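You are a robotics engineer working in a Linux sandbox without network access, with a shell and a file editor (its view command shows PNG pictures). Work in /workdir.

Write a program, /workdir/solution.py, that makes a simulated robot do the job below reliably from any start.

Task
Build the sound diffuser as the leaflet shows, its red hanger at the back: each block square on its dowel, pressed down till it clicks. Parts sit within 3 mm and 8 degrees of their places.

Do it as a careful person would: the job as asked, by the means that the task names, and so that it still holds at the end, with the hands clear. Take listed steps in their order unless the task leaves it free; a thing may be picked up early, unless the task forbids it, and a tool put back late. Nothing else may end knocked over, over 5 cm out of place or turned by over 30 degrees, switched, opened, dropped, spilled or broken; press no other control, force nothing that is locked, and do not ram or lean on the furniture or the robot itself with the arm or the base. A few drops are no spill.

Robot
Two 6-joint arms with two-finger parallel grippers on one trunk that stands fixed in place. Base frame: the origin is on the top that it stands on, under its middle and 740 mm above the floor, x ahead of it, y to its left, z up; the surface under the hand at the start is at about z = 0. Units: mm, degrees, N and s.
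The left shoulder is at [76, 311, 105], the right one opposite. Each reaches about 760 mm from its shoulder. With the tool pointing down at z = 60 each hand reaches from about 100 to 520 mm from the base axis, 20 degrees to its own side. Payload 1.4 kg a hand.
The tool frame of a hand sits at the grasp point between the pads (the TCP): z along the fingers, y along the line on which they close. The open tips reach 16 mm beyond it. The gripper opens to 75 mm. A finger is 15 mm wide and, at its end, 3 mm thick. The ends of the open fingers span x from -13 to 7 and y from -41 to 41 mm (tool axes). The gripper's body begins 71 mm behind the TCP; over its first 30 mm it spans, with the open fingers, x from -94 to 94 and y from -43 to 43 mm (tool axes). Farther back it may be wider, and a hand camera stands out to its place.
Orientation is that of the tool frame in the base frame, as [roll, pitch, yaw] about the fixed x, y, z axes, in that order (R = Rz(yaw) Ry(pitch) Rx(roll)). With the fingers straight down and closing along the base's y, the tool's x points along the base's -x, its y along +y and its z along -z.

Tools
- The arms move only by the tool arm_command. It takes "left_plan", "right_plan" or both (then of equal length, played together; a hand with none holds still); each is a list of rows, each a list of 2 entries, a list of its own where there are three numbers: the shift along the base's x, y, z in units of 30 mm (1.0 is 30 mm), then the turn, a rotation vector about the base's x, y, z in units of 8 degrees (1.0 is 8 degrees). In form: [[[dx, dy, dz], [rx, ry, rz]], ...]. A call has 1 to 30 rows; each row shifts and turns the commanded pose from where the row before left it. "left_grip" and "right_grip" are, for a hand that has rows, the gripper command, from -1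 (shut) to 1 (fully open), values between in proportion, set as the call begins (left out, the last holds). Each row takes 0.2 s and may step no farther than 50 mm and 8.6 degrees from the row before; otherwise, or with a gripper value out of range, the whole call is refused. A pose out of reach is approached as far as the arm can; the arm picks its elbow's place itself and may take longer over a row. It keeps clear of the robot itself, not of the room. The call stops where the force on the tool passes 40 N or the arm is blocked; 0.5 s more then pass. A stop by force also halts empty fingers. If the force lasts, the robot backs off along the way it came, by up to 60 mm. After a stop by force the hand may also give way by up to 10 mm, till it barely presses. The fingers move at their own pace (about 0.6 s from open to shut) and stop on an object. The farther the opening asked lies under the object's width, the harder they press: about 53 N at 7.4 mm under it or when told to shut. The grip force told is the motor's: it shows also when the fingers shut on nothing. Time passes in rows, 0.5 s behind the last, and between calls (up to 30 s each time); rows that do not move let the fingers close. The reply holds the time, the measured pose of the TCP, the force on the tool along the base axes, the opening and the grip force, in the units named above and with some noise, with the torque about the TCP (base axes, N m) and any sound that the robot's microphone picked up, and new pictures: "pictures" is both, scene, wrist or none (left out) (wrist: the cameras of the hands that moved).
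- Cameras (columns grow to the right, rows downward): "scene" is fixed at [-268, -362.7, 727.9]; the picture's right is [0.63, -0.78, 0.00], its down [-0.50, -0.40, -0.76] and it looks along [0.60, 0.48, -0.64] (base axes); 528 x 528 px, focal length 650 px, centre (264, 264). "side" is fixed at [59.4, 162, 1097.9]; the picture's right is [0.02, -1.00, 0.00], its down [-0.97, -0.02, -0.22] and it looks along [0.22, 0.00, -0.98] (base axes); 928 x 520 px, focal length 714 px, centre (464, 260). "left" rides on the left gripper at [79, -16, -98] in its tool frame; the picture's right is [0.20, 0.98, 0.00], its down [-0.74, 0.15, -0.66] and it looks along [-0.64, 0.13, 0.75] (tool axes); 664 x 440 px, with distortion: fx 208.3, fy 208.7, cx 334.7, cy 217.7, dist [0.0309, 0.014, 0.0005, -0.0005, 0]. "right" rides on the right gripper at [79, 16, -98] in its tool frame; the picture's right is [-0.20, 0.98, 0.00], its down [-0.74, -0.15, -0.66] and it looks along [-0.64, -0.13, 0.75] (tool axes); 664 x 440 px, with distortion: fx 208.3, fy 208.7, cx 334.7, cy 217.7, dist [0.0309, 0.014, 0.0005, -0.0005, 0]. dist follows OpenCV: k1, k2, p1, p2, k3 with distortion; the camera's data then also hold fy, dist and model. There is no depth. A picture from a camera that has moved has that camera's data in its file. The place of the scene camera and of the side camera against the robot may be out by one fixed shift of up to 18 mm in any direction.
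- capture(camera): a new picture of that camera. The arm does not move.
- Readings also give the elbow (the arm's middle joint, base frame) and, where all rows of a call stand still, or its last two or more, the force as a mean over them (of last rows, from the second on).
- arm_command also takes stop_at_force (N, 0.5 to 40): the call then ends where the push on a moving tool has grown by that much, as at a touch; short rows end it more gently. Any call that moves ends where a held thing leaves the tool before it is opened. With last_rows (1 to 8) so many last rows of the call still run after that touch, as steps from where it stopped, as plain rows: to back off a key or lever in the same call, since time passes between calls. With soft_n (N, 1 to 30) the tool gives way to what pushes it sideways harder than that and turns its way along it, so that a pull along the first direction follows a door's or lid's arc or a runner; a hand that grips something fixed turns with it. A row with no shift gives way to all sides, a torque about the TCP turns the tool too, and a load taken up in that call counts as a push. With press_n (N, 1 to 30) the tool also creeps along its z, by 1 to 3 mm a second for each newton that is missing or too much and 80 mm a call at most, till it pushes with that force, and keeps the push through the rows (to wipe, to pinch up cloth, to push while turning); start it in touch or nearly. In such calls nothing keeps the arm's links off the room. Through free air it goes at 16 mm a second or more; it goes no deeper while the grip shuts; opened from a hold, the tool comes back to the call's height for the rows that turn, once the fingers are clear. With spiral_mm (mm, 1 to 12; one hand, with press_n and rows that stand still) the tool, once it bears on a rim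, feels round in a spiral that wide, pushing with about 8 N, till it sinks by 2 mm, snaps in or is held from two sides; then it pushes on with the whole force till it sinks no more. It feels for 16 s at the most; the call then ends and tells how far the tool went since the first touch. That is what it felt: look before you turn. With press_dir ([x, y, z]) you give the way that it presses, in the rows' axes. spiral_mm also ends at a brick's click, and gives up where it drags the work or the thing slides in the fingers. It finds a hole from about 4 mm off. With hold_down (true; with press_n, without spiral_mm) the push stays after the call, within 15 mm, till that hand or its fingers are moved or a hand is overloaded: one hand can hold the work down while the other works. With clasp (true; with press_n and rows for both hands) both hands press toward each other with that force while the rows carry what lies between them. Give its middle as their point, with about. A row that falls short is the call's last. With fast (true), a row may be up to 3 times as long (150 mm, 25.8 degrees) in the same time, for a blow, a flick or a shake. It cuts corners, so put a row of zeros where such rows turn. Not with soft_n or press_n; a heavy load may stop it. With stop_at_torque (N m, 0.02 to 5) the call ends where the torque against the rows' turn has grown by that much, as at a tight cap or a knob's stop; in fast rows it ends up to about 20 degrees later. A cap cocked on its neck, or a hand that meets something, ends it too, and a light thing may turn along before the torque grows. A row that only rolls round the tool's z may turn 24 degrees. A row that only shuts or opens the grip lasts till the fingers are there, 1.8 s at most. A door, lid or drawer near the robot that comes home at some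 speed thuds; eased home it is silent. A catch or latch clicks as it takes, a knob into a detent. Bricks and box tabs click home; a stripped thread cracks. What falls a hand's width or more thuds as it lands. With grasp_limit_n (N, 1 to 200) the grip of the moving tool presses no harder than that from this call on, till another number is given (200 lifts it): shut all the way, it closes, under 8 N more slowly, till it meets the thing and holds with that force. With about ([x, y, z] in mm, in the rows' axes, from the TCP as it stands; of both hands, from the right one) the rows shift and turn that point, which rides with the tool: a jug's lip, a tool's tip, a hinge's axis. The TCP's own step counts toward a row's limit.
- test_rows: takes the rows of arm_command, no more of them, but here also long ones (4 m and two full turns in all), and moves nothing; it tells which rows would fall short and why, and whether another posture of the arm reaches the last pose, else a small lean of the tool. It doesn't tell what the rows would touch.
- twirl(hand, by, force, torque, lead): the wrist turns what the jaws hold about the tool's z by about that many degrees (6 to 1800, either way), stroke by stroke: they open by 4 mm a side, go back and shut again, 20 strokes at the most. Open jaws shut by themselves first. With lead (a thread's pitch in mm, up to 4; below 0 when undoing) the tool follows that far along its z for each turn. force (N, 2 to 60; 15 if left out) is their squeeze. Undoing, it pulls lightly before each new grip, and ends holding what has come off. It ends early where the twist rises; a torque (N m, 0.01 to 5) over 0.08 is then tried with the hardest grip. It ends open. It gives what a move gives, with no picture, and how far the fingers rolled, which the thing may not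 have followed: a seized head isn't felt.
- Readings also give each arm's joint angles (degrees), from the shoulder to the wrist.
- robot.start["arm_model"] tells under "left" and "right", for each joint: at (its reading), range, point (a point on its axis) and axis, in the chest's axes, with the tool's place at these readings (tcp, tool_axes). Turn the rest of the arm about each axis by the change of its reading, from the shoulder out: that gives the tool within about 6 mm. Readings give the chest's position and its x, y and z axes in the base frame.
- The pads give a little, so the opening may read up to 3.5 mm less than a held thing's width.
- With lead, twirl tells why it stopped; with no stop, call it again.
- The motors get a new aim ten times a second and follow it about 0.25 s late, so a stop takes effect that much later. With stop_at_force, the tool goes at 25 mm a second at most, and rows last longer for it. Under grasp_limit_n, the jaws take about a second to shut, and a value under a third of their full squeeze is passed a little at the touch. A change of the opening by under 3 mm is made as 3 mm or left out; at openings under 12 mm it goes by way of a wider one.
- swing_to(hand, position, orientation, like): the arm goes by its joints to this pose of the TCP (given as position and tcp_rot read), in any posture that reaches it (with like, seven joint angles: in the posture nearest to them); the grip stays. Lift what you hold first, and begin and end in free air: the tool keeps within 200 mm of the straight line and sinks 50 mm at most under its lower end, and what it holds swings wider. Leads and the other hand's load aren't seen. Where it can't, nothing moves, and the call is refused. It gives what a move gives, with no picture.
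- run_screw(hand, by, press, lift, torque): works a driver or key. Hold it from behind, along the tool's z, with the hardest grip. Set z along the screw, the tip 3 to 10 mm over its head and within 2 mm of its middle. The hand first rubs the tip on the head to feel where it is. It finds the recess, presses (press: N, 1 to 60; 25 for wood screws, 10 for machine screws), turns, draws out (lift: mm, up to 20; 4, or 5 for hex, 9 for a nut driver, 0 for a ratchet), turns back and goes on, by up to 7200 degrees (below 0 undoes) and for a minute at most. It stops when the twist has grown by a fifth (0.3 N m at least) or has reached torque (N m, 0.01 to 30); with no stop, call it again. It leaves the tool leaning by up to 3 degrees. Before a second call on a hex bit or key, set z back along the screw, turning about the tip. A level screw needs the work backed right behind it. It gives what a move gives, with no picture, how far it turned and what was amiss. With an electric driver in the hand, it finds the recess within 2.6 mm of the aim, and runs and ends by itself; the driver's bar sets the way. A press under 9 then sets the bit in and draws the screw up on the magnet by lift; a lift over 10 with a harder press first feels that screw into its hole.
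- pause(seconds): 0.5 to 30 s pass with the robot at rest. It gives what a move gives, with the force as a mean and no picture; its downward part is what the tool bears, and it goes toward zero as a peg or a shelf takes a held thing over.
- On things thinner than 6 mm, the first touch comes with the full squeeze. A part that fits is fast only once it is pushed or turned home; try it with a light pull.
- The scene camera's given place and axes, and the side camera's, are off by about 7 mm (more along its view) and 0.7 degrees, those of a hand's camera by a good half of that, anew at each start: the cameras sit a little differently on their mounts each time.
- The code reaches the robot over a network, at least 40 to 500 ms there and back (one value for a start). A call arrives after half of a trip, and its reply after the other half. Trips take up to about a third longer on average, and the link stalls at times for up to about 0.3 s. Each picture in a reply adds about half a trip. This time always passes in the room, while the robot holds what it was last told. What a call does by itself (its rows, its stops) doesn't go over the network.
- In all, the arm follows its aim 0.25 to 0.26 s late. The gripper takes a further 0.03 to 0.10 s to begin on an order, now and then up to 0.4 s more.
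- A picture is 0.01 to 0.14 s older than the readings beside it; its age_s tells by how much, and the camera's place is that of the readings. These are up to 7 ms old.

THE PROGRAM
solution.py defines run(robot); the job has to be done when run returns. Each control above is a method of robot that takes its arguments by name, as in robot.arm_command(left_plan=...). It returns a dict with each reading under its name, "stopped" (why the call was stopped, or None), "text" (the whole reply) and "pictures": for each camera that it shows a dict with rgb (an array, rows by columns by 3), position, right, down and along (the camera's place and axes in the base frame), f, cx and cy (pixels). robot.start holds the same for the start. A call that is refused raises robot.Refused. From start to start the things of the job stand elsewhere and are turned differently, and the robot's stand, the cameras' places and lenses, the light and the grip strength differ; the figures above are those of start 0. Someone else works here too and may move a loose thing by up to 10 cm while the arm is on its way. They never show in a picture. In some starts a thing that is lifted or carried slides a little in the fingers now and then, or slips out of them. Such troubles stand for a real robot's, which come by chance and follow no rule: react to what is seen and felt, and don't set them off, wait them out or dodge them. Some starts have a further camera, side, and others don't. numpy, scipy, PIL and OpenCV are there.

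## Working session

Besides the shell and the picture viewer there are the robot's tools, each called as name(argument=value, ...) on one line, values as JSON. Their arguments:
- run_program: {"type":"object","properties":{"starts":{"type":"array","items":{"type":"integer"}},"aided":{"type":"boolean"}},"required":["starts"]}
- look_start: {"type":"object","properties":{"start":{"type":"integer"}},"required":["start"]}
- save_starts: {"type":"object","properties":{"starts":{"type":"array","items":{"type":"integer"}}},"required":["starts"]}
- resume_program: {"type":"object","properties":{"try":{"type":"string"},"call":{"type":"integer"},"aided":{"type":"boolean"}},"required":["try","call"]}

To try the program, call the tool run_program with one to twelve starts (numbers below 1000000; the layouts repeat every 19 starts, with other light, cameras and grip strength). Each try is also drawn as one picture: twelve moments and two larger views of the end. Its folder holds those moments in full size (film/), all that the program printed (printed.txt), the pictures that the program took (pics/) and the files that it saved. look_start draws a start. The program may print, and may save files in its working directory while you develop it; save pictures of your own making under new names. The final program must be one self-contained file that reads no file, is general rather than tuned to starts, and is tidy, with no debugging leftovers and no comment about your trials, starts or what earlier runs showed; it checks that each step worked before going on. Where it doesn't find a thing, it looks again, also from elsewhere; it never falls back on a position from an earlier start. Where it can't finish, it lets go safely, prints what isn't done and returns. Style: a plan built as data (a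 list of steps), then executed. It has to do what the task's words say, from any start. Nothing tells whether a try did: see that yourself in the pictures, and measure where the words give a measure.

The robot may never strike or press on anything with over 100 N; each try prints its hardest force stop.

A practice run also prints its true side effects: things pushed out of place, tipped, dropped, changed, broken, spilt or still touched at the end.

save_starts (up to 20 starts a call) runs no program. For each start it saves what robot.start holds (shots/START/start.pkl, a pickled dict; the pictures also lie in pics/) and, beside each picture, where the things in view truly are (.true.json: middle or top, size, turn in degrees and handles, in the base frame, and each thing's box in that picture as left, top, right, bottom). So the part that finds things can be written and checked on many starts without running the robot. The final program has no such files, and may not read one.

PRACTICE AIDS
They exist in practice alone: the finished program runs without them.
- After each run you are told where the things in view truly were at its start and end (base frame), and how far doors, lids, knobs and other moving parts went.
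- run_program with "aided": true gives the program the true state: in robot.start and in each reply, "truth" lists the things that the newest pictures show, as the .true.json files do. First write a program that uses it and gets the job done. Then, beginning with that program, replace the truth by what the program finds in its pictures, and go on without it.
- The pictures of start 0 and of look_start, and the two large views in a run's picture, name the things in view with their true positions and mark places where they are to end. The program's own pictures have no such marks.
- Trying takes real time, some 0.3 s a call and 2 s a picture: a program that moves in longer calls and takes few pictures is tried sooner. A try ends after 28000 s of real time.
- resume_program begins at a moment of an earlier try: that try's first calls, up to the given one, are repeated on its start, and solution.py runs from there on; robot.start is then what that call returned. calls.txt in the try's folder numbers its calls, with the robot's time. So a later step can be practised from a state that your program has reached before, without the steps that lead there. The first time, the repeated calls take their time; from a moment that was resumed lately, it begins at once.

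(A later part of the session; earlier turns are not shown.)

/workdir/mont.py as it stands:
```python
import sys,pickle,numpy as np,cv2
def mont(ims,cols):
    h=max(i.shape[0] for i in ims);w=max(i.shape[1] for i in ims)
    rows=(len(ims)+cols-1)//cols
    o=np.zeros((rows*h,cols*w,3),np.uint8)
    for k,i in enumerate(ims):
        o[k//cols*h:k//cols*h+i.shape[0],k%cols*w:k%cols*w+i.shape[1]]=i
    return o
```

```bash
cd /workdir; cat > truth.py <<'E'
import json,glob
def truth(s):
    d={}
    for f in glob.glob(f'shots/{s}/pics/*.true.json'):
        for t in json.load(open(f))['things']:
            d[(t['name'],tuple(t['centre']))]=t
    return list(d.values())
E
python3 -c "
from truth import *
for s in range(20):
    T=truth(s)
    print('---',s,len(T))
    for t in T:
        if 'block' not in t['name']: print('  ',{k:v for k,v in t.items() if k!='box'})
    print('   ',' | '.join(f\"{t['name'][:3]} {t['centre'][0]:.0f},{t['centre'][1]:.0f},{t['centre'][2]:.0f} y{t['yaw']:.0f} t{t['tilt']}\" for t in T if 'block' in t['name'] and (t['tilt']!=0 or t['foot_top_z'][0]!=6)))
"
```

```text
--- 0 16
   {'name': 'diffuser panel', 'centre': [294.0, 184.0, 14.0], 'size': [266.0, 168.0, 28.0], 'yaw': -90.0, 'tilt': 0, 'foot_top_z': [0.0, 28.0]}
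    blu 428,-252,20 y0 t90 | blu 391,628,20 y-3 t90 | ora 375,397,26 y7 t90 | ora 278,620,20 y133 t90
--- 1 16
   {'name': 'diffuser panel', 'centre': [266.0, 280.0, 14.0], 'size': [266.0, 168.0, 28.0], 'yaw': -179.0, 'tilt': 0, 'foot_top_z': [0.0, 28.0]}
    blu 344,678,20 y21 t90 | ora 321,-98,26 y14 t90 | ora 281,-217,20 y63 t90 | ora 266,590,26 y-155 t90
--- 2 16
   {'name': 'diffuser panel', 'centre': [296.0, 206.0, 14.0], 'size': [266.0, 168.0, 28.0], 'yaw': -179.0, 'tilt': 0, 'foot_top_z': [0.0, 28.0]}
    bro 414,624,20 y171 t90 | ora 420,-268,20 y66 t90
--- 3 16
   {'name': 'diffuser panel', 'centre': [277.0, 211.0, 14.0], 'size': [266.0, 168.0, 28.0], 'yaw': 164.0, 'tilt': 0, 'foot_top_z': [0.0, 28.0]}
    blu 459,-269,20 y-9 t90 | blu 342,531,26 y10 t90 | ora 369,-242,20 y-101 t90 | ora 326,628,20 y-36 t90
--- 4 16
   {'name': 'diffuser panel', 'centre': [270.0, 113.0, 14.0], 'size': [266.0, 168.0, 28.0], 'yaw': -172.0, 'tilt': 0, 'foot_top_z': [0.0, 28.0]}
    bro 464,523,22 y-180 t92 | blu 444,-259,26 y-105 t90 | blu 320,529,20 y-175 t90 | ora 354,-356,20 y-130 t90
--- 5 16
   {'name': 'diffuser panel', 'centre': [341.0, 196.0, 14.0], 'size': [266.0, 168.0, 28.0], 'yaw': 154.0, 'tilt': 0, 'foot_top_z': [0.0, 28.0]}
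    blu 373,625,20 y3 t90 | blu 366,477,26 y59 t90 | ora 364,-142,26 y51 t90 | ora 400,-264,20 y-142 t90 | ora 294,621,20 y174 t90
--- 6 16
   {'name': 'diffuser panel', 'centre': [340.0, 53.0, 14.0], 'size': [266.0, 168.0, 28.0], 'yaw': 14.0, 'tilt': 0, 'foot_top_z': [0.0, 28.0]}
    blu 471,-362,20 y179 t90 | blu 308,523,20 y42 t90 | blu 349,358,26 y20 t90 | ora 334,-253,26 y77 t90 | ora 359,-355,20 y104 t90
--- 7 16
   {'name': 'diffuser panel', 'centre': [288.0, 189.0, 14.0], 'size': [266.0, 168.0, 28.0], 'yaw': 30.0, 'tilt': 0, 'foot_top_z': [0.0, 28.0]}
    bro 437,462,26 y-89 t90 | blu 410,-174,26 y13 t90 | blu 390,628,20 y-174 t90 | blu 348,-27,26 y163 t90 | blu 369,483,26 y-5 t90 | ora 284,-251,20 y-169 t90 | ora 304,624,20 y15 t90
--- 8 16
   {'name': 'diffuser panel', 'centre': [240.0, 137.0, 14.0], 'size': [266.0, 168.0, 28.0], 'yaw': -97.0, 'tilt': 0, 'foot_top_z': [0.0, 28.0]}
    bro 365,579,20 y-28 t90 | bro 380,341,54 y-93 t11 | blu 303,484,26 y-97 t90 | ora 200,574,20 y88 t90
--- 9 16
   {'name': 'diffuser panel', 'centre': [311.0, 82.0, 14.0], 'size': [266.0, 168.0, 28.0], 'yaw': -76.0, 'tilt': 0, 'foot_top_z': [0.0, 28.0]}
    bro 436,511,20 y-176 t90 | blu 351,426,26 y-22 t90 | ora 443,-368,20 y62 t90 | ora 334,530,20 y-114 t90
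--- 10 16
   {'name': 'diffuser panel', 'centre': [278.0, 71.0, 14.0], 'size': [266.0, 168.0, 28.0], 'yaw': -1.0, 'tilt': 0, 'foot_top_z': [0.0, 28.0]}
    bro 384,529,20 y-80 t90 | bro 439,389,26 y-100 t90 | blu 308,522,20 y-70 t90 | blu 350,356,26 y-87 t90 | ora 361,-354,20 y21 t90
--- 11 16
   {'name': 'diffuser panel', 'centre': [323.0, 260.0, 14.0], 'size': [266.0, 168.0, 28.0], 'yaw': 11.0, 'tilt': 0, 'foot_top_z': [0.0, 28.0]}
    bro 425,676,20 y165 t90 | blu 374,602,26 y-170 t90 | ora 357,-96,26 y-179 t90 | ora 414,-219,20 y143 t90 | ora 250,675,20 y-78 t90
--- 12 16
   {'name': 'diffuser panel', 'centre': [331.0, 176.0, 14.0], 'size': [266.0, 168.0, 28.0], 'yaw': 37.0, 'tilt': 0, 'foot_top_z': [0.0, 28.0]}
    bro 429,615,20 y-3 t90 | bro 442,-112,26 y-79 t90 | blu 431,-262,20 y93 t90 | blu 386,534,26 y-22 t90
--- 13 16
   {'name': 'diffuser panel', 'centre': [316.0, 260.0, 14.0], 'size': [266.0, 168.0, 28.0], 'yaw': -19.0, 'tilt': 0, 'foot_top_z': [0.0, 28.0]}
    blu 449,-219,20 y-166 t90 | blu 360,676,20 y-163 t90 | ora 339,-120,26 y-82 t90 | ora 313,582,26 y135 t90
--- 14 16
   {'name': 'diffuser panel', 'centre': [304.0, 106.0, 14.0], 'size': [266.0, 168.0, 28.0], 'yaw': 173.0, 'tilt': 0, 'foot_top_z': [0.0, 28.0]}
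    bro 396,572,22 y172 t92 | bro 378,439,26 y-88 t90 | bro 380,341,54 y-93 t11 | blu 296,576,20 y175 t90 | blu 301,420,26 y1 t90 | ora 274,-305,20 y-172 t90 | ora 197,580,20 y-158 t90
--- 15 16
   {'name': 'diffuser panel', 'centre': [273.0, 82.0, 14.0], 'size': [266.0, 168.0, 28.0], 'yaw': -24.0, 'tilt': 0, 'foot_top_z': [0.0, 28.0]}
    bro 429,-201,26 y41 t90 | blu 363,527,20 y-15 t90 | ora 369,-182,26 y82 t90 | ora 393,-364,20 y-91 t90 | ora 251,520,20 y-87 t90
--- 16 16
   {'name': 'diffuser panel', 'centre': [300.0, 187.0, 14.0], 'size': [266.0, 168.0, 28.0], 'yaw': -4.0, 'tilt': 0, 'foot_top_z': [0.0, 28.0]}
    bro 349,586,26 y-17 t90 | blu 254,-205,20 y175 t90 | blu 350,672,20 y160 t90 | blu 322,526,26 y99 t90
--- 17 16
   {'name': 'diffuser panel', 'centre': [331.0, 131.0, 14.0], 'size': [266.0, 168.0, 28.0], 'yaw': -162.0, 'tilt': 0, 'foot_top_z': [0.0, 28.0]}
    bro 439,562,20 y-14 t90 | blu 343,483,26 y-111 t90 | ora 373,-169,26 y-26 t90 | ora 384,-313,20 y18 t90 | ora 305,575,20 y-18 t90
--- 18 16
   {'name': 'diffuser panel', 'centre': [310.0, 180.0, 14.0], 'size': [266.0, 168.0, 28.0], 'yaw': -30.0, 'tilt': 0, 'foot_top_z': [0.0, 28.0]}
    blu 458,-253,20 y2 t90 | blu 379,614,20 y-5 t90 | ora 344,-268,20 y-77 t90 | ora 272,617,20 y-119 t90
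--- 19 16
   {'name': 'diffuser panel', 'centre': [294.0, 184.0, 14.0], 'size': [266.0, 168.0, 28.0], 'yaw': -90.0, 'tilt': 0, 'foot_top_z': [0.0, 28.0]}
    blu 428,-252,20 y0 t90 | blu 391,628,20 y-3 t90 | ora 375,397,26 y7 t90 | ora 278,620,20 y133 t90
```

View /workdir/runs/002_start4/pics/000_side.png

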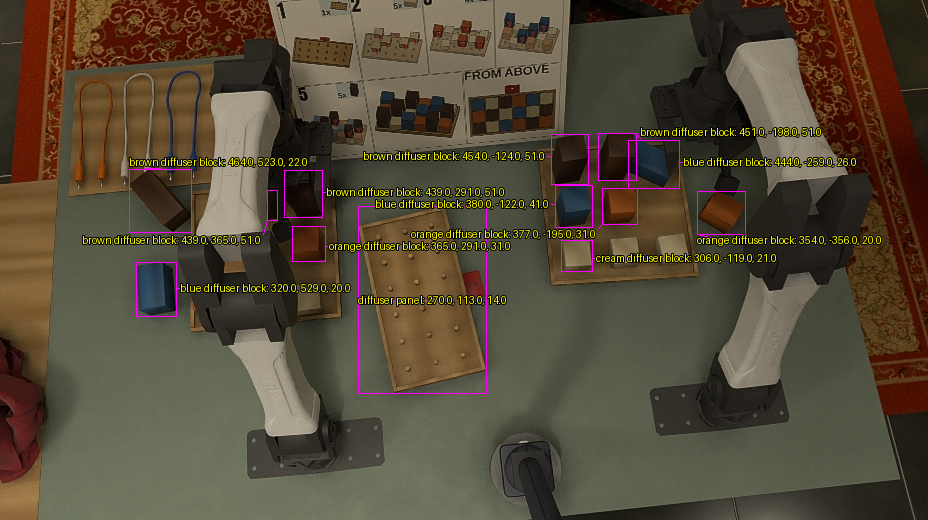

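```bash
cd /workdir; python3 -c "
from mont import *
st=pickle.load(open('shots/0/start.pkl','rb'))
i=st['pictures']['scene']['rgb'][:,:,::-1]
src=np.float32([[251,43],[461,107],[396,273],[205,196]]);dst=np.float32([[0,0],[1260,0],[1260,891],[0,891]])
o=cv2.warpPerspective(i,cv2.getPerspectiveTransform(src,dst),(1260,891),flags=cv2.INTER_CUBIC)
cv2.imwrite('tmp/a.png',np.clip(o*1.3,0,255))
"
```

```text
[ WARN:0@0.069] global loadsave.cpp:1063 imwrite_ Unsupported depth image for selected encoder is fallbacked to CV_8U.
```

View /workdir/tmp/a.png

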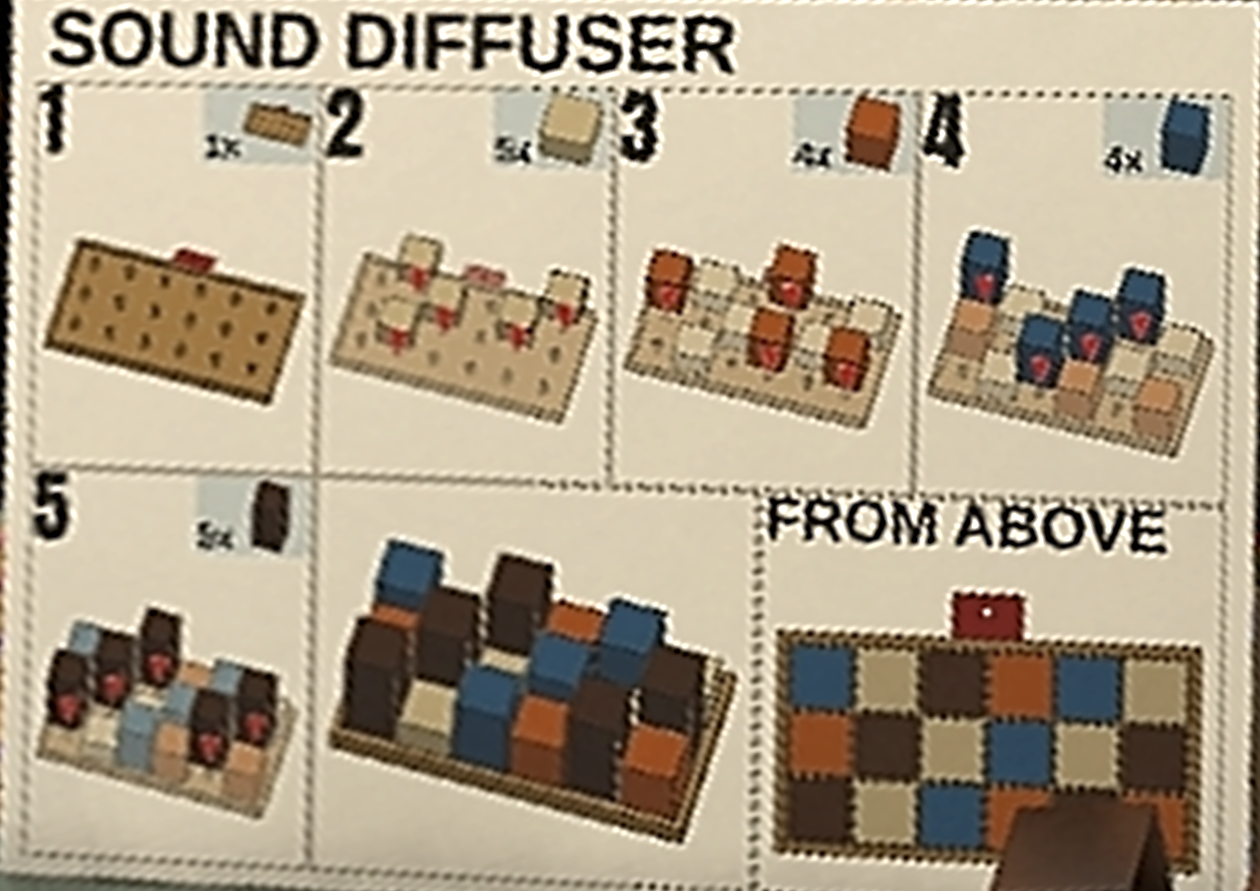

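```bash
cd /workdir; python3 -c "
from mont import *
ims=[]
for s in range(20):
    st=pickle.load(open(f'shots/{s}/start.pkl','rb'))
    p=st['pictures']['side']
    import truth
    T=truth.truth(s)
    b=[t for t in T if t['name'].startswith('brown') and t['tilt']==0 and t['centre'][1]<150]
    b=max(b,key=lambda t:t['centre'][1])['centre']
    u,v=np.meshgrid(np.arange(0,260,.7),np.arange(0,170,.7))
    h=170-v
    P=np.stack([b[0]+30+h*.6,b[1]+200-u,h*.8-10],-1)-p['position']
    z=P@p['along'];x=P@p['right']/z*p['f']+p['cx'];y=P@p['down']/z*p['f']+p['cy']
    i=cv2.remap(p['rgb'][:,:,::-1],x.astype('f4'),y.astype('f4'),cv2.INTER_CUBIC)
    i=np.clip(i*1.4,0,255).astype('u1');cv2.putText(i,str(s),(5,20),0,.7,(0,255,255),2);ims.append(i)
cv2.imwrite('tmp/a.png',mont(ims,4))
"
cat > kin.py <<'E'
import numpy as np
from scipy.spatial.transform import Rotation as Rot
def pose(p,R):
    T=np.eye(4);T[:3,:3]=R;T[:3,3]=p;return T
def rv(v): return Rot.from_rotvec(v).as_matrix()
def read_pose(r,h): return pose(r[h+'_position'],Rot.from_euler('xyz',r[h+'_tcp_rot'],degrees=True).as_matrix())
def fk(m,q,chest=(0,0,105)):
    T=np.eye(4)
    for i in range(7):
        a=np.array(m['axis'][i]);
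        if not a.any(): continue
        R=rv(a/np.linalg.norm(a)*np.radians(q[i]-m['at'][i]));p=np.array(m['point'][i])
        T=T@pose(p-R@p,R)
    T=T@pose(m['tcp'],np.array(m['tool_axes']).T)
    T[:3,3]+=chest
    return T
DOWN=np.diag([-1.,1,-1])
def tool(yaw=0,pitch=0,roll=0):
    return Rot.from_euler('ZYX',[yaw,-pitch,roll],degrees=True).as_matrix()@DOWN
E
cat > devlog.py <<'E'
import pickle,numpy as np,os,time
class Log:
    """Wraps the robot and records each call with its reply."""
    def __init__(s,robot):
        s.r=robot;s.start=robot.start;s.Refused=robot.Refused;s.f=open('log.pkl','wb');s.n=0
        s.dump('start',{},robot.start)
    def dump(s,n,k,r):
        import cv2
        r=dict(r)
        if r.get('pictures'):
            r['pictures']={c:{**p,'rgb':cv2.imencode('.jpg',p['rgb'],[cv2.IMWRITE_JPEG_QUALITY,97,cv2.IMWRITE_JPEG_SAMPLING_FACTOR,cv2.IMWRITE_JPEG_SAMPLING_FACTOR_444])[1]} for c,p in r['pictures'].items()}
        pickle.dump((n,k,r),s.f);s.f.flush()
    def note(s,**k): pickle.dump(('note',k,{}),s.f);s.f.flush()
    def __getattr__(s,n):
        f=getattr(s.r,n)
        def g(**k):
            r=f(**k);s.n+=1;s.dump(n,k,r);return r
        return g
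def load(path):
    import cv2
    out=[]
    with open(path,'rb') as f:
        while True:
            try:n,k,r=pickle.load(f)
            except Exception:break
            for p in (r.get('pictures') or {}).values(): p['rgb']=cv2.imdecode(p['rgb'],1)
            out.append((n,k,r))
    return out
E
cat > solution.py <<'E'
import sys,os
sys.path.insert(0,'/workdir')
import numpy as np
from kin import *
from devlog import Log
np.set_printoptions(precision=1,suppress=True,linewidth=200)
def run(robot):
    print(os.getcwd())
    robot=Log(robot)
    st={'r':robot.start}
    cmd={h:read_pose(robot.start,h) for h in('left','right')}
    def go(h,p,R,**k):
        d=np.array(p)-cmd[h][:3,3];w=np.degrees(Rot.from_matrix(R@cmd[h][:3,:3].T).as_rotvec())
        n=int(max(1,np.ceil(np.linalg.norm(d)/30),np.ceil(np.linalg.norm(w)/8)))
        rows=[[list(d/n/30),list(w/n/8)]]*n
        r=robot.arm_command(**{h+'_plan':rows},**k)
        cmd[h]=pose(p,R);T=read_pose(r,h)
        print(h,np.array(p),'err',T[:3,3]-p,np.degrees(Rot.from_matrix(T[:3,:3]@R.T).as_rotvec()),'F',r[h+'_wrist_force'],r[h+'_joint angles'],r['stopped'],r['clock'])
        return r
    p=cmd['left'][:3,3].copy()
    r=go('left',p+[0,0,60],tool());print(r['text']);print(r.keys())
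    for i in range(3): go('left',p+[0,0,60],tool())
    go('left',[250,400,250],tool(),pictures='wrist')
    go('right',[300,-250,250],tool(),pictures='wrist')
    go('right',[260,-100,250],tool(),pictures='wrist')
    go('right',[260,-300,250],tool(),pictures='both')
    go('left',[250,500,250],tool(),pictures='wrist')
    go('left',[270,184,250],tool(),pictures='wrist')
    go('left',[290,184,150],tool(),pictures='wrist')
    go('left',[290,184,80],tool(),pictures='both')
    for d in ([1,0,0],[0,1,0],[0,0,1]):
        for s in (2,4,6,8,10,8,6,4,2,0): go('left',np.array([290,184,80])+s*np.array(d),tool())
    go('left',[290,184,130],tool(-45),pictures='wrist')
    go('left',[290,184,130],tool(-90),pictures='wrist')
    go('left',[290,184,130],tool(0),pictures='wrist',left_grip=-1)
    go('left',[290,184,130],tool(45),pictures='wrist',left_grip=0)
    go('left',[290,184,130],tool(80),pictures='both',left_grip=1)
    r=robot.capture(camera='side');print(r['text'],r.keys())
    r=robot.test_rows(left_plan=[[[3,-8,0],[0,0,0]]]);print(r)
E
```

```text
(no output)
```

View /workdir/tmp/a.png

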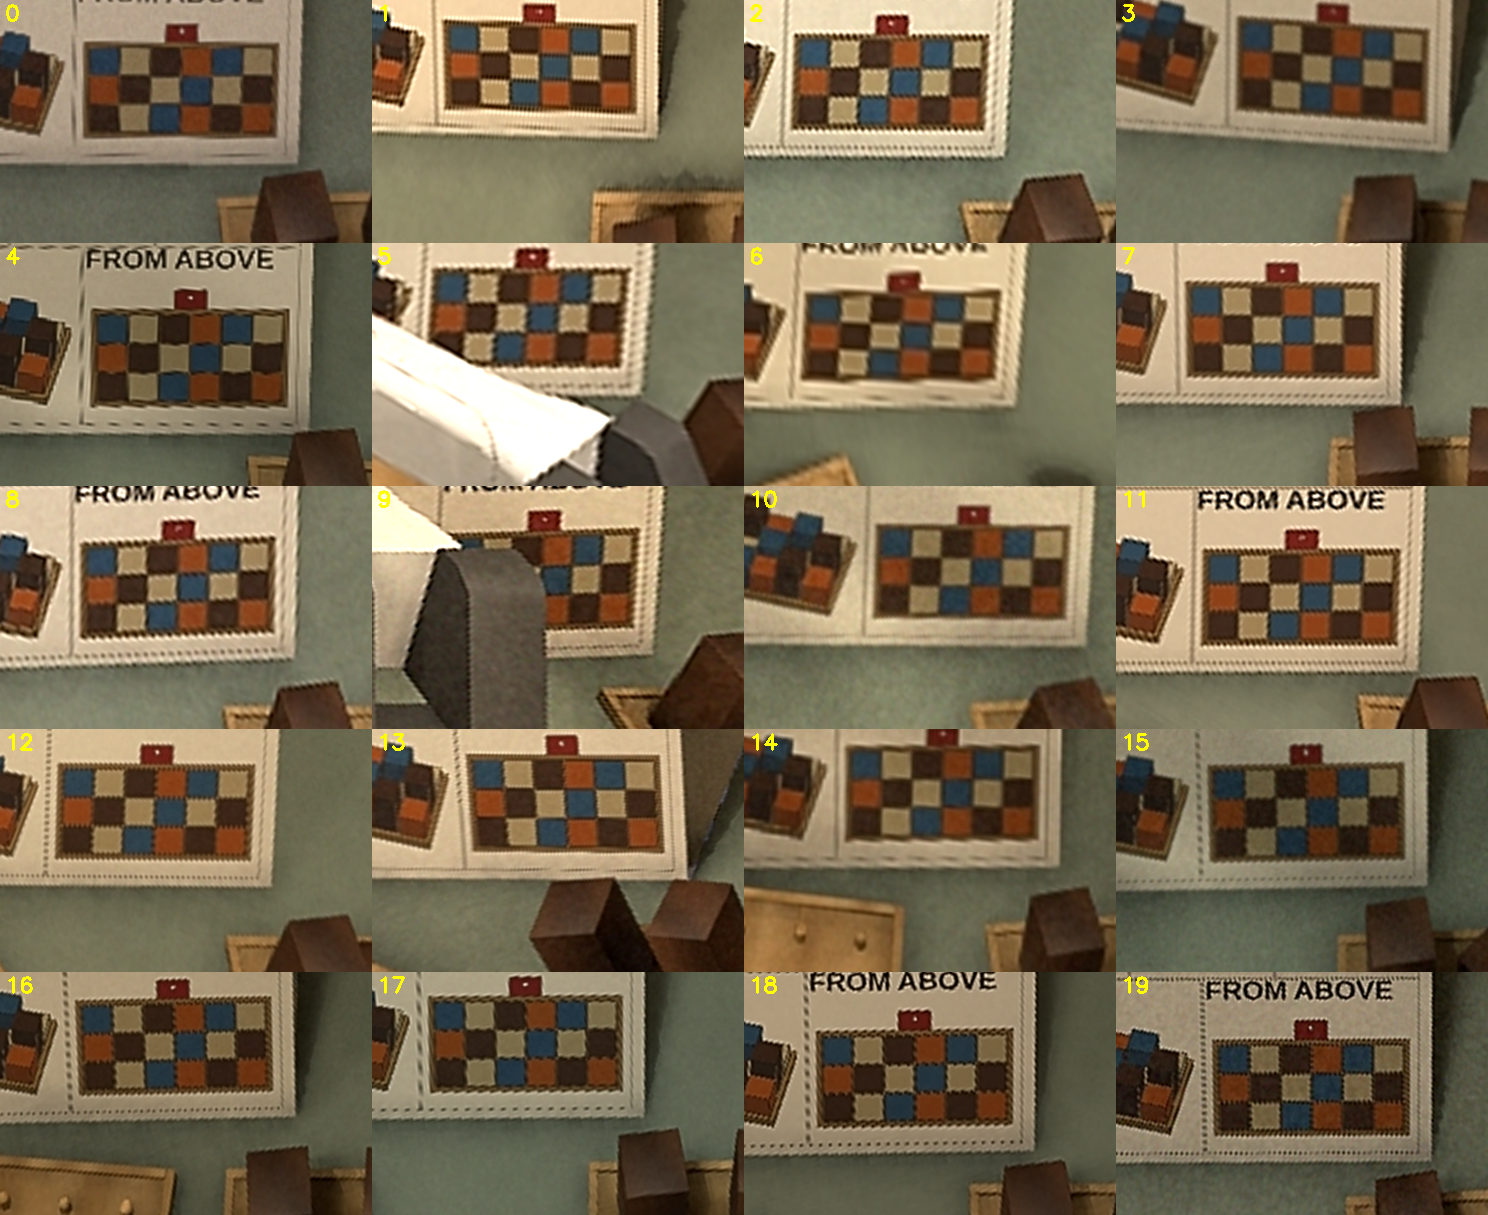

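run_program(starts=[0], aided=true)

```text
start 0: the program ran to its end; ended at 62 s after 49 calls; force stops 0; side effects: none; picture: runs/003_start0/film.png
truly, at the start (base frame, mm): diffuser panel middle [294.0, 184.0, 14.0], turned -90.0 degrees; brown diffuser block middle [439.0, 539.0, 51.0], turned -88.0 degrees; brown diffuser block middle [450.0, -12.0, 51.0], turned -82.0 degrees; brown diffuser block middle [439.0, 465.0, 51.0], turned -86.0 degrees; brown diffuser block middle [453.0, -86.0, 51.0], turned -92.0 degrees; brown diffuser block middle [439.0, 391.0, 51.0], turned -93.0 degrees; blue diffuser block middle [428.0, -252.0, 20.0], turned 0.0 degrees; blue diffuser block middle [391.0, 628.0, 20.0], turned -3.0 degrees; blue diffuser block middle [376.0, -15.0, 41.0], turned -83.0 degrees; blue diffuser block middle [365.0, 465.0, 41.0], turned -86.0 degrees; orange diffuser block middle [379.0, -89.0, 31.0], turned -88.0 degrees; orange diffuser block middle [375.0, 397.0, 26.0], turned 7.0 degrees; orange diffuser block middle [382.0, -163.0, 31.0], turned -91.0 degrees; orange diffuser block middle [278.0, 620.0, 20.0], turned 133.0 degrees; cream diffuser block middle [302.0, -18.0, 21.0], turned -89.0 degrees; cream diffuser block middle [291.0, 465.0, 21.0], turned -90.0 degrees
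truly, at the end (base frame, mm): diffuser panel middle [294.0, 184.0, 14.0], turned -90.0 degrees; brown diffuser block middle [439.0, 539.0, 51.0], turned -88.0 degrees; brown diffuser block middle [450.0, -12.0, 51.0], turned -82.0 degrees; brown diffuser block middle [439.0, 465.0, 51.0], turned -86.0 degrees; brown diffuser block middle [453.0, -86.0, 51.0], turned -92.0 degrees; brown diffuser block middle [439.0, 391.0, 51.0], turned -93.0 degrees; blue diffuser block middle [428.0, -252.0, 20.0], turned 0.0 degrees; blue diffuser block middle [391.0, 628.0, 20.0], turned -3.0 degrees; blue diffuser block middle [376.0, -15.0, 41.0], turned -83.0 degrees; blue diffuser block middle [365.0, 465.0, 41.0], turned -86.0 degrees; orange diffuser block middle [379.0, -89.0, 31.0], turned -88.0 degrees; orange diffuser block middle [375.0, 397.0, 26.0], turned 7.0 degrees; orange diffuser block middle [382.0, -163.0, 31.0], turned -91.0 degrees; orange diffuser block middle [278.0, 620.0, 20.0], turned 133.0 degrees; cream diffuser block middle [302.0, -18.0, 21.0], turned -89.0 degrees; cream diffuser block middle [291.0, 465.0, 21.0], turned -90.0 degrees
degrees; no clear posture reaches the last pose from here; it does with the tool turned by [-9.0, 12.0, 0.0] degrees about the base axes)', 'truth': [{'name': 'diffuser panel', 'centre': [294.0, 184.0, 14.0], 'size': [266.0, 168.0, 28.0], 'yaw': -90.0, 'tilt': 0, 'foot_top_z': [0.0, 28.0]}, {'name': 'brown diffuser block', 'centre': [439.0, 539.0, 51.0], 'size': [40.0, 40.0, 90.0], 'yaw': -88.0, 'tilt': 0, 'foot_top_z': [6.0, 96.0]}, {'name': 'brown diffuser block', 'centre': [450.0, -12.0, 51.0], 'size': [40.0, 40.0, 90.0], 'yaw': -82.0, 'tilt': 0, 'foot_top_z': [6.0, 96.0]}, {'name': 'brown diffuser block', 'centre':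 [439.0, 465.0, 51.0], 'size': [40.0, 40.0, 90.0], 'yaw': -86.0, 'tilt': 0, 'foot_top_z': [6.0, 96.0]}, {'name': 'brown diffuser block', 'centre': [453.0, -86.0, 51.0], 'size': [40.0, 40.0, 90.0], 'yaw': -92.0, 'tilt': 0, 'foot_top_z': [6.0, 96.0]}, {'name': 'brown diffuser block', 'centre': [439.0, 391.0, 51.0], 'size': [40.0, 40.0, 90.0], 'yaw': -93.0, 'tilt': 0, 'foot_top_z': [6.0, 96.0]}, {'name': 'blue diffuser block', 'centre': [428.0, -252.0, 20.0], 'size': [40.0, 40.0, 70.0], 'yaw': 0.0, 'tilt': 90, 'foot_top_z': [0.0, 40.0]}, {'name': 'blue diffuser block', 'centre': [391.0, 628.0, 20.0], 'size': [40.0, 40.0, 70.0], 'yaw': -3.0, 'tilt': 90, 'foot_top_z': [0.0, 40.0]}, {'name': 'blue diffuser block', 'centre': [376.0, -15.0, 41.0], 'size': [40.0, 40.0, 70.0], 'yaw': -83.0, 'tilt': 0, 'foot_top_z': [6.0, 76.0]}, {'name': 'blue diffuser block', 'centre': [365.0, 465.0, 41.0], 'size': [40.0, 40.0, 70.0], 'yaw': -86.0, 'tilt': 0, 'foot_top_z': [6.0, 76.0]}, {'name': 'orange diffuser block', 'centre': [379.0, -89.0, 31.0], 'size': [40.0, 40.0, 50.0], 'yaw': -88.0, 'tilt': 0, 'foot_top_z': [6.0, 56.0]}, {'name': 'orange diffuser block', 'centre': [375.0, 397.0, 26.0], 'size': [40.0, 40.0, 50.0], 'yaw': 7.0, 'tilt': 90, 'foot_top_z': [6.0, 46.0]}, {'name': 'orange diffuser block', 'centre': [382.0, -163.0, 31.0], 'size': [40.0, 40.0, 50.0], 'yaw': -91.0, 'tilt': 0, 'foot_top_z': [6.0, 56.0]}, {'name': 'orange diffuser block', 'centre': [278.0, 620.0, 20.0], 'size': [40.0, 40.0, 50.0], 'yaw': 133.0, 'tilt': 90, 'foot_top_z': [0.0, 40.0]}, {'name': 'cream diffuser block', 'centre': [302.0, -18.0, 21.0], 'size': [40.0, 40.0, 30.0], 'yaw': -89.0, 'tilt': 0, 'foot_top_z': [6.0, 36.0]}, {'name': 'cream diffuser block', 'centre': [291.0, 465.0, 21.0], 'size': [40.0, 40.0, 30.0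], 'yaw': -90.0, 'tilt': 0, 'foot_top_z': [6.0, 36.0]}], 'pictures': {}}
```

```bash
cd /workdir; ls runs/003_start0 runs/003_start0/pics | head -70 | tr '\n' ' '; cut -c1-260 runs/003_start0/printed.txt; head -5 runs/003_start0/calls.txt | cut -c1-200
```

```text
runs/003_start0: calls.txt film film.png log.pkl pics printed.txt solution.py  runs/003_start0/pics: 000_left.json 000_left.png 000_right.json 000_right.png 000_scene.json 000_scene.png 000_side.json 000_side.png 005_left.json 005_left.png 007_right.json 007_right.png 008_right.json 008_right.png 009_right.json 009_right.png 009_scene.json 009_scene.png 010_left.json 010_left.png 011_left.json 011_left.png 012_left.json 012_left.png 014_left.json 014_left.png 014_scene.json 014_scene.png 050_left.json 050_left.png 051_left.json 051_left.png 053_left.json 053_left.png 054_left.json 054_left.png 056_left.json 056_left.png 056_scene.json 056_scene.png 057_side.json 057_side.png /workdir/runs/003_start0
left [262.9 472.2 173.5] err [ 3.8  2.6 -3.7] [ 1.2 -0.9  0.7] F [-0.6, -0.1, 0.4] [-34.7, 6.9, 0.0, 87.0, 84.7, 90.5, -34.0] None 1.1
clock: 1.1
left_position: [266.7, 474.8, 169.8]
left_tcp_rot: [178.8, 0.9, -179.3]
left_wrist_force: [-0.6, -0.1, 0.4]
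left_ft_torque: [0.04, -0.02, -0.01]
left_gripper_width: 74.9
left_grasp_force: 0.0
left_joint angles: [-34.7, 6.9, 0.0, 87.0, 84.7, 90.5, -34.0]
left_elbow: [102.0, 328.8, 367.2]
right_position: [398.5, -295.5, 121.6]
right_tcp_rot: [179.5, -1.1, -179.4]
right_wrist_force: [-0.1, -0.4, -0.8]
right_ft_torque: [0.0, 0.0, 0.02]
right_gripper_width: 74.9
right_grasp_force: 0.1
right_joint angles: [0.5, 26.0, 0.0, 73.6, 81.6, 89.5, 0.0]
right_elbow: [196.0, -299.1, 341.9]
left joints allow a turn about the tool's z of: [80.0, -160.0]
chest position: [-0.1, -0.1, 105.1]
chest axes: [[1.0, 0.0, 0.0], [0.0, 1.0, 0.0], [0.0, 0.0, 1.0]]
dict_keys(['stopped', 'text', 'clock', 'left_position', 'left_tcp_rot', 'left_wrist_force', 'left_ft_torque', 'left_gripper_width', 'left_grasp_force', 'left_joint angles', 'left_elbow', 'right_position', 'right_tcp_rot', 'right_wrist_force', 'right_ft_torque'
left [262.9 472.2 173.5] err [-1.4 -1.  -2.9] [0.4 0.3 0.7] F [-1.2, -1.6, -0.9] [-34.7, 6.9, 0.0, 86.9, 86.3, 90.5, -34.0] None 2.1
left [262.9 472.2 173.5] err [-1.3 -1.  -2.8] [0.4 0.3 0.7] F [-1.4, -0.8, -0.8] [-34.7, 6.9, 0.0, 86.9, 86.3, 90.5, -34.0] None 3.1
left [262.9 472.2 173.5] err [-1.3 -1.  -2.7] [0.4 0.3 0.7] F [-0.1, 0.2, -0.6] [-34.7, 6.9, 0.0, 86.9, 86.3, 90.5, -34.0] None 4.1
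left [250 400 250] err [  9.8  68.  -78.3] [-0.1  1.   0.4] F [-0.6, -0.4, -0.8] [-34.4, 6.8, 0.0, 86.8, 87.2, 90.5, -34.0] None 5.1
right [ 300 -250  250] err [ 70.4 -32.2 -87.1] [ 0.5 -0.1  0.7] F [1.3, -0.7, 1.0] [2.8, 19.2, 0.0, 73.4, 87.3, 89.5, 2.1] None 6.6
right [ 260 -100  250] err [ 63.3 -33.7 -86.2] [0.6 0.5 1.6] F [-2.5, -0.7, -0.5] [28.3, 18.4, 0.0, 74.4, 87.4, 89.3, 26.7] None 8.7
right [ 260 -300  250] err [ 64.7 -28.6 -88.7] [ 0.5  1.6 -0.5] F [0.6, -0.2, -0.4] [-5.6, 10.2, 0.0, 85.5, 85.9, 89.6, -5.0] None 11.2
left [250 500 250] err [  9.   -1.  -73.8] [0.5 0.  0.8] F [-0.7, -1.5, -0.9] [-39.2, 10.0, 0.0, 82.0, 87.7, 90.4, -38.5] None 12.8
left [270 184 250] err [  6.8   6.5 -74.6] [-0.1  0.2 -1.5] F [-0.5, 1.0, -1.1] [22.9, 3.5, 0.0, 89.5, 87.2, 89.9, 21.4] None 15.9
left [290 184 150] err [  6.8   1.7 -67.6] [0.1 0.2 0.4] F [0.3, -0.9, 0.7] [22.1, 7.7, 0.0, 106.1, 66.3, 90.0, 22.5] None 17.6
left [290 184  80] err [  4.    1.9 -50.3] [-0.5  1.1  0.1] F [0.5, 2.3, 18.4] [21.8, 11.0, 0.0, 115.0, 54.9, 89.1, 21.9] None 19.2
left [292 184  80] err [  2.1   1.8 -50.6] [-0.7  1.1 -0.1] F [-0.8, 2.2, 16.3] [21.7, 11.0, 0.0, 115.0, 54.8, 88.9, 21.7] None 20.5
left [294 184  80] err [  0.5   2.2 -50.7] [-0.8  1.1 -0.1] F [-0.9, 1.9, 15.0] [21.6, 11.0, 0.0, 115.0, 54.7, 88.9, 21.5] None 21.5
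left [296 184  80] err [ -1.2   2.5 -51. ] [-0.8  1.2 -0.1] F [-3.2, 1.9, 17.3] [21.5, 11.1, 0.0, 114.9, 54.8, 88.8, 21.4] None 22.5
left [298 184  80] err [ -2.9   2.5 -51. ] [-0.8  1.6 -0.2] F [-2.9, 2.9, 16.4] [21.5, 11.6, 0.0, 114.4, 55.2, 88.7, 21.2] None 23.4
left [300 184  80] err [ -4.7   2.4 -50.8] [-0.7  1.9 -0.3] F [-3.4, 3.0, 15.9] [21.4, 11.9, 0.0, 114.1, 55.5, 88.6, 21.1] None 24.4
left [298 184  80] err [ -2.8   2.3 -50.7] [-0.8  1.9 -0.4] F [-2.7, 2.7, 15.7] [21.4, 11.9, 0.0, 114.1, 55.6, 88.6, 21.0] None 25.4
left [296 184  80] err [ -1.    2.  -50.7] [-0.8  1.9 -0.4] F [-0.5, 1.3, 15.7] [21.5, 11.9, 0.0, 114.1, 55.6, 88.6, 21.0] None 26.4
left [294 184  80] err [  1.    1.9 -50.7] [-0.8  1.9 -0.5] F [-0.8, 2.2, 17.3] [21.6, 11.9, 0.0, 114.1, 55.5, 88.6, 21.0] None 27.4
left [292 184  80] err [  2.8   1.6 -50.7] [-0.9  1.7 -0.6] F [-0.3, 0.9, 17.6] [21.6, 11.6, 0.0, 114.4, 55.3, 88.6, 21.1] None 28.3
left [290 184  80] err [  4.6   1.7 -50.7] [-0.9  1.3 -0.6] F [0.5, -0.8, 17.2] [21.7, 11.2, 0.0, 114.8, 54.9, 88.7, 21.1] None 29.3
left [290 186  80] err [  4.9   0.4 -50.7] [-0.9  1.2 -0.4] F [-0.3, -1.8, 16.3] [21.6, 11.1, 0.0, 114.9, 54.8, 88.7, 21.1] None 30.3
left [290 188  80] err [  5.1  -1.2 -50.7] [-0.9  0.9 -0.1] F [1.1, -2.3, 16.8] [21.4, 10.8, 0.0, 115.1, 54.5, 88.8, 21.3] None 31.3
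left [290 190  80] err [  5.2  -3.  -50.7] [-0.9  0.8 -0.1] F [0.9, -3.2, 18.0] [21.4, 10.8, 0.0, 115.2, 54.4, 88.8, 21.3] None 32.3
left [290 192  80] err [  5.2  -4.8 -50.7] [-1.   0.7 -0.1] F [-0.3, -3.4, 17.2] [21.4, 10.6, 0.0, 115.4, 54.3, 88.8, 21.3] None 33.2
left [290 194  80] err [  5.   -6.5 -50.7] [-1.   0.5 -0.1] F [-0.1, -4.4, 17.9] [21.3, 10.4, 0.0, 115.6, 54.1, 88.8, 21.2] None 34.2
left [290 192  80] err [  5.   -4.6 -50.7] [-1.1  0.5 -0.1] F [-1.2, -4.2, 18.4] [21.3, 10.4, 0.0, 115.6, 54.1, 88.8, 21.3] None 35.2
left [290 190  80] err [  4.9  -2.8 -50.7] [-1.1  0.5 -0.1] F [-1.0, -3.2, 17.2] [21.4, 10.4, 0.0, 115.6, 54.1, 88.8, 21.3] None 36.2
left [290 188  80] err [  4.9  -0.9 -50.7] [-1.1  0.5 -0.1] F [-0.6, -2.4, 17.4] [21.4, 10.4, 0.0, 115.6, 54.1, 88.8, 21.3] None 37.1
left [290 186  80] err [  4.7   0.4 -50.8] [-1.   0.4  0. ] F [-0.5, -1.1, 15.1] [21.6, 10.4, 0.0, 115.6, 54.0, 88.9, 21.6] None 38.1
left [290 184  80] err [  4.5   1.9 -50.9] [-0.9  0.4 -0.1] F [-1.9, -0.6, 15.4] [21.7, 10.4, 0.0, 115.6, 54.0, 89.0, 21.7] None 39.1
left [290 184  82] err [  4.4   1.9 -52.8] [-0.9  0.4 -0.1] F [-1.2, -0.5, 15.7] [21.7, 10.4, 0.0, 115.6, 54.1, 89.0, 21.7] None 40.1
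left [290 184  84] err [  4.6   1.4 -54.5] [-0.9  0.4 -0.1] F [-1.3, 0.2, 14.4] [21.8, 10.4, 0.0, 115.6, 54.1, 89.0, 21.7] None 41.1
left [290 184  86] err [  4.5   1.4 -56.4] [-0.9  0.4 -0.1] F [-1.4, 0.7, 11.3] [21.8, 10.4, 0.0, 115.6, 54.1, 89.0, 21.7] None 42.1
left [290 184  88] err [  4.5   1.4 -58.3] [-0.9  0.4 -0.1] F [-2.2, 0.3, 10.6] [21.8, 10.4, 0.0, 115.5, 54.1, 89.0, 21.7] None 43.1
left [290 184  90] err [  4.5   1.4 -60.2] [-0.9  0.4 -0.1] F [-0.5, 0.4, 8.5] [21.8, 10.4, 0.0, 115.5, 54.1, 89.0, 21.7] None 44.1
left [290 184  88] err [  4.5   1.4 -58.3] [-0.9  0.4 -0.1] F [-2.1, 1.0, 9.1] [21.8, 10.4, 0.0, 115.5, 54.1, 89.0, 21.7] None 45.1
left [290 184  86] err [  4.5   1.4 -56.4] [-0.9  0.4 -0.1] F [-1.8, 0.8, 11.6] [21.8, 10.4, 0.0, 115.5, 54.1, 89.0, 21.7] None 46.1
left [290 184  84] err [  4.5   1.4 -54.5] [-0.9  0.4 -0.1] F [-2.1, 1.5, 12.2] [21.8, 10.4, 0.0, 115.5, 54.1, 89.0, 21.7] None 47.0
left [290 184  82] err [  4.6   1.3 -52.6] [-0.9  0.4 -0.1] F [-0.7, 1.3, 14.3] [21.8, 10.4, 0.0, 115.5, 54.1, 89.0, 21.7] None 48.0
left [290 184  80] err [  4.6   1.3 -50.7] [-0.9  0.4 -0.1] F [-0.7, 0.7, 15.8] [21.8, 10.5, 0.0, 115.5, 54.1, 89.0, 21.7] None 49.0
left [290 184 130] err [  8.1   3.8 -82.5] [0.2 0.8 2.5] F [0.6, 0.0, -0.3] [27.6, 10.6, 0.0, 111.0, 59.1, 89.8, -14.9] None 51.0
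left [290 184 130] err [ 11.8   3.1 -75.7] [-0.2  0.2  2.5] F [1.1, -0.7, 0.2] [32.6, 6.1, 0.0, 114.4, 59.5, 89.7, -54.9] None 53.1
left [290 184 130] err [ 11.3   1.8 -73.8] [-0.1 -0.7 -2.5] F [0.9, -0.5, 0.9] [22.2, 9.2, 0.0, 110.3, 59.8, 90.1, 19.7] None 56.4
left [290 184 130] err [ 11.9  -0.3 -75.4] [ 0.3  0.1 -2.7] F [2.0, -1.3, 0.3] [17.7, 5.9, 0.0, 114.6, 59.7, 90.2, 59.9] None 58.6
left [290 184 130] err [ 13.    0.6 -74.2] [ 0.3  0.3 -2.5] F [2.1, -0.4, -0.2] [16.1, 0.6, 0.0, 120.0, 59.7, 90.2, 93.6] None 60.5
taken dict_keys(['stopped', 'text', 'taken', 'truth', 'pictures'])
{'stopped': None, 'text': 'left hand would fall short: row 1 (row 1: joint 6 at its end (1 is at the shoulder); short by 63.0 mm and 0.0 degrees; no clear posture reaches the last pose from here; it does with the tool turned by [-9.0, 12.0, 0.0] degrees about 
1 1.1 s arm_command
2 2.1 s arm_command
3 3.1 s arm_command
4 4.1 s arm_command
5 5.1 s arm_command
```

```bash
cd /workdir; python3 -c "
from mont import *
d='runs/003_start0/pics/'
cv2.imwrite('tmp/a.png',mont([cv2.imread(d+n+'.png') for n in ['008_right','010_left','011_left','012_left','014_left','053_left']],2))
"
```

```text
(no output)
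```

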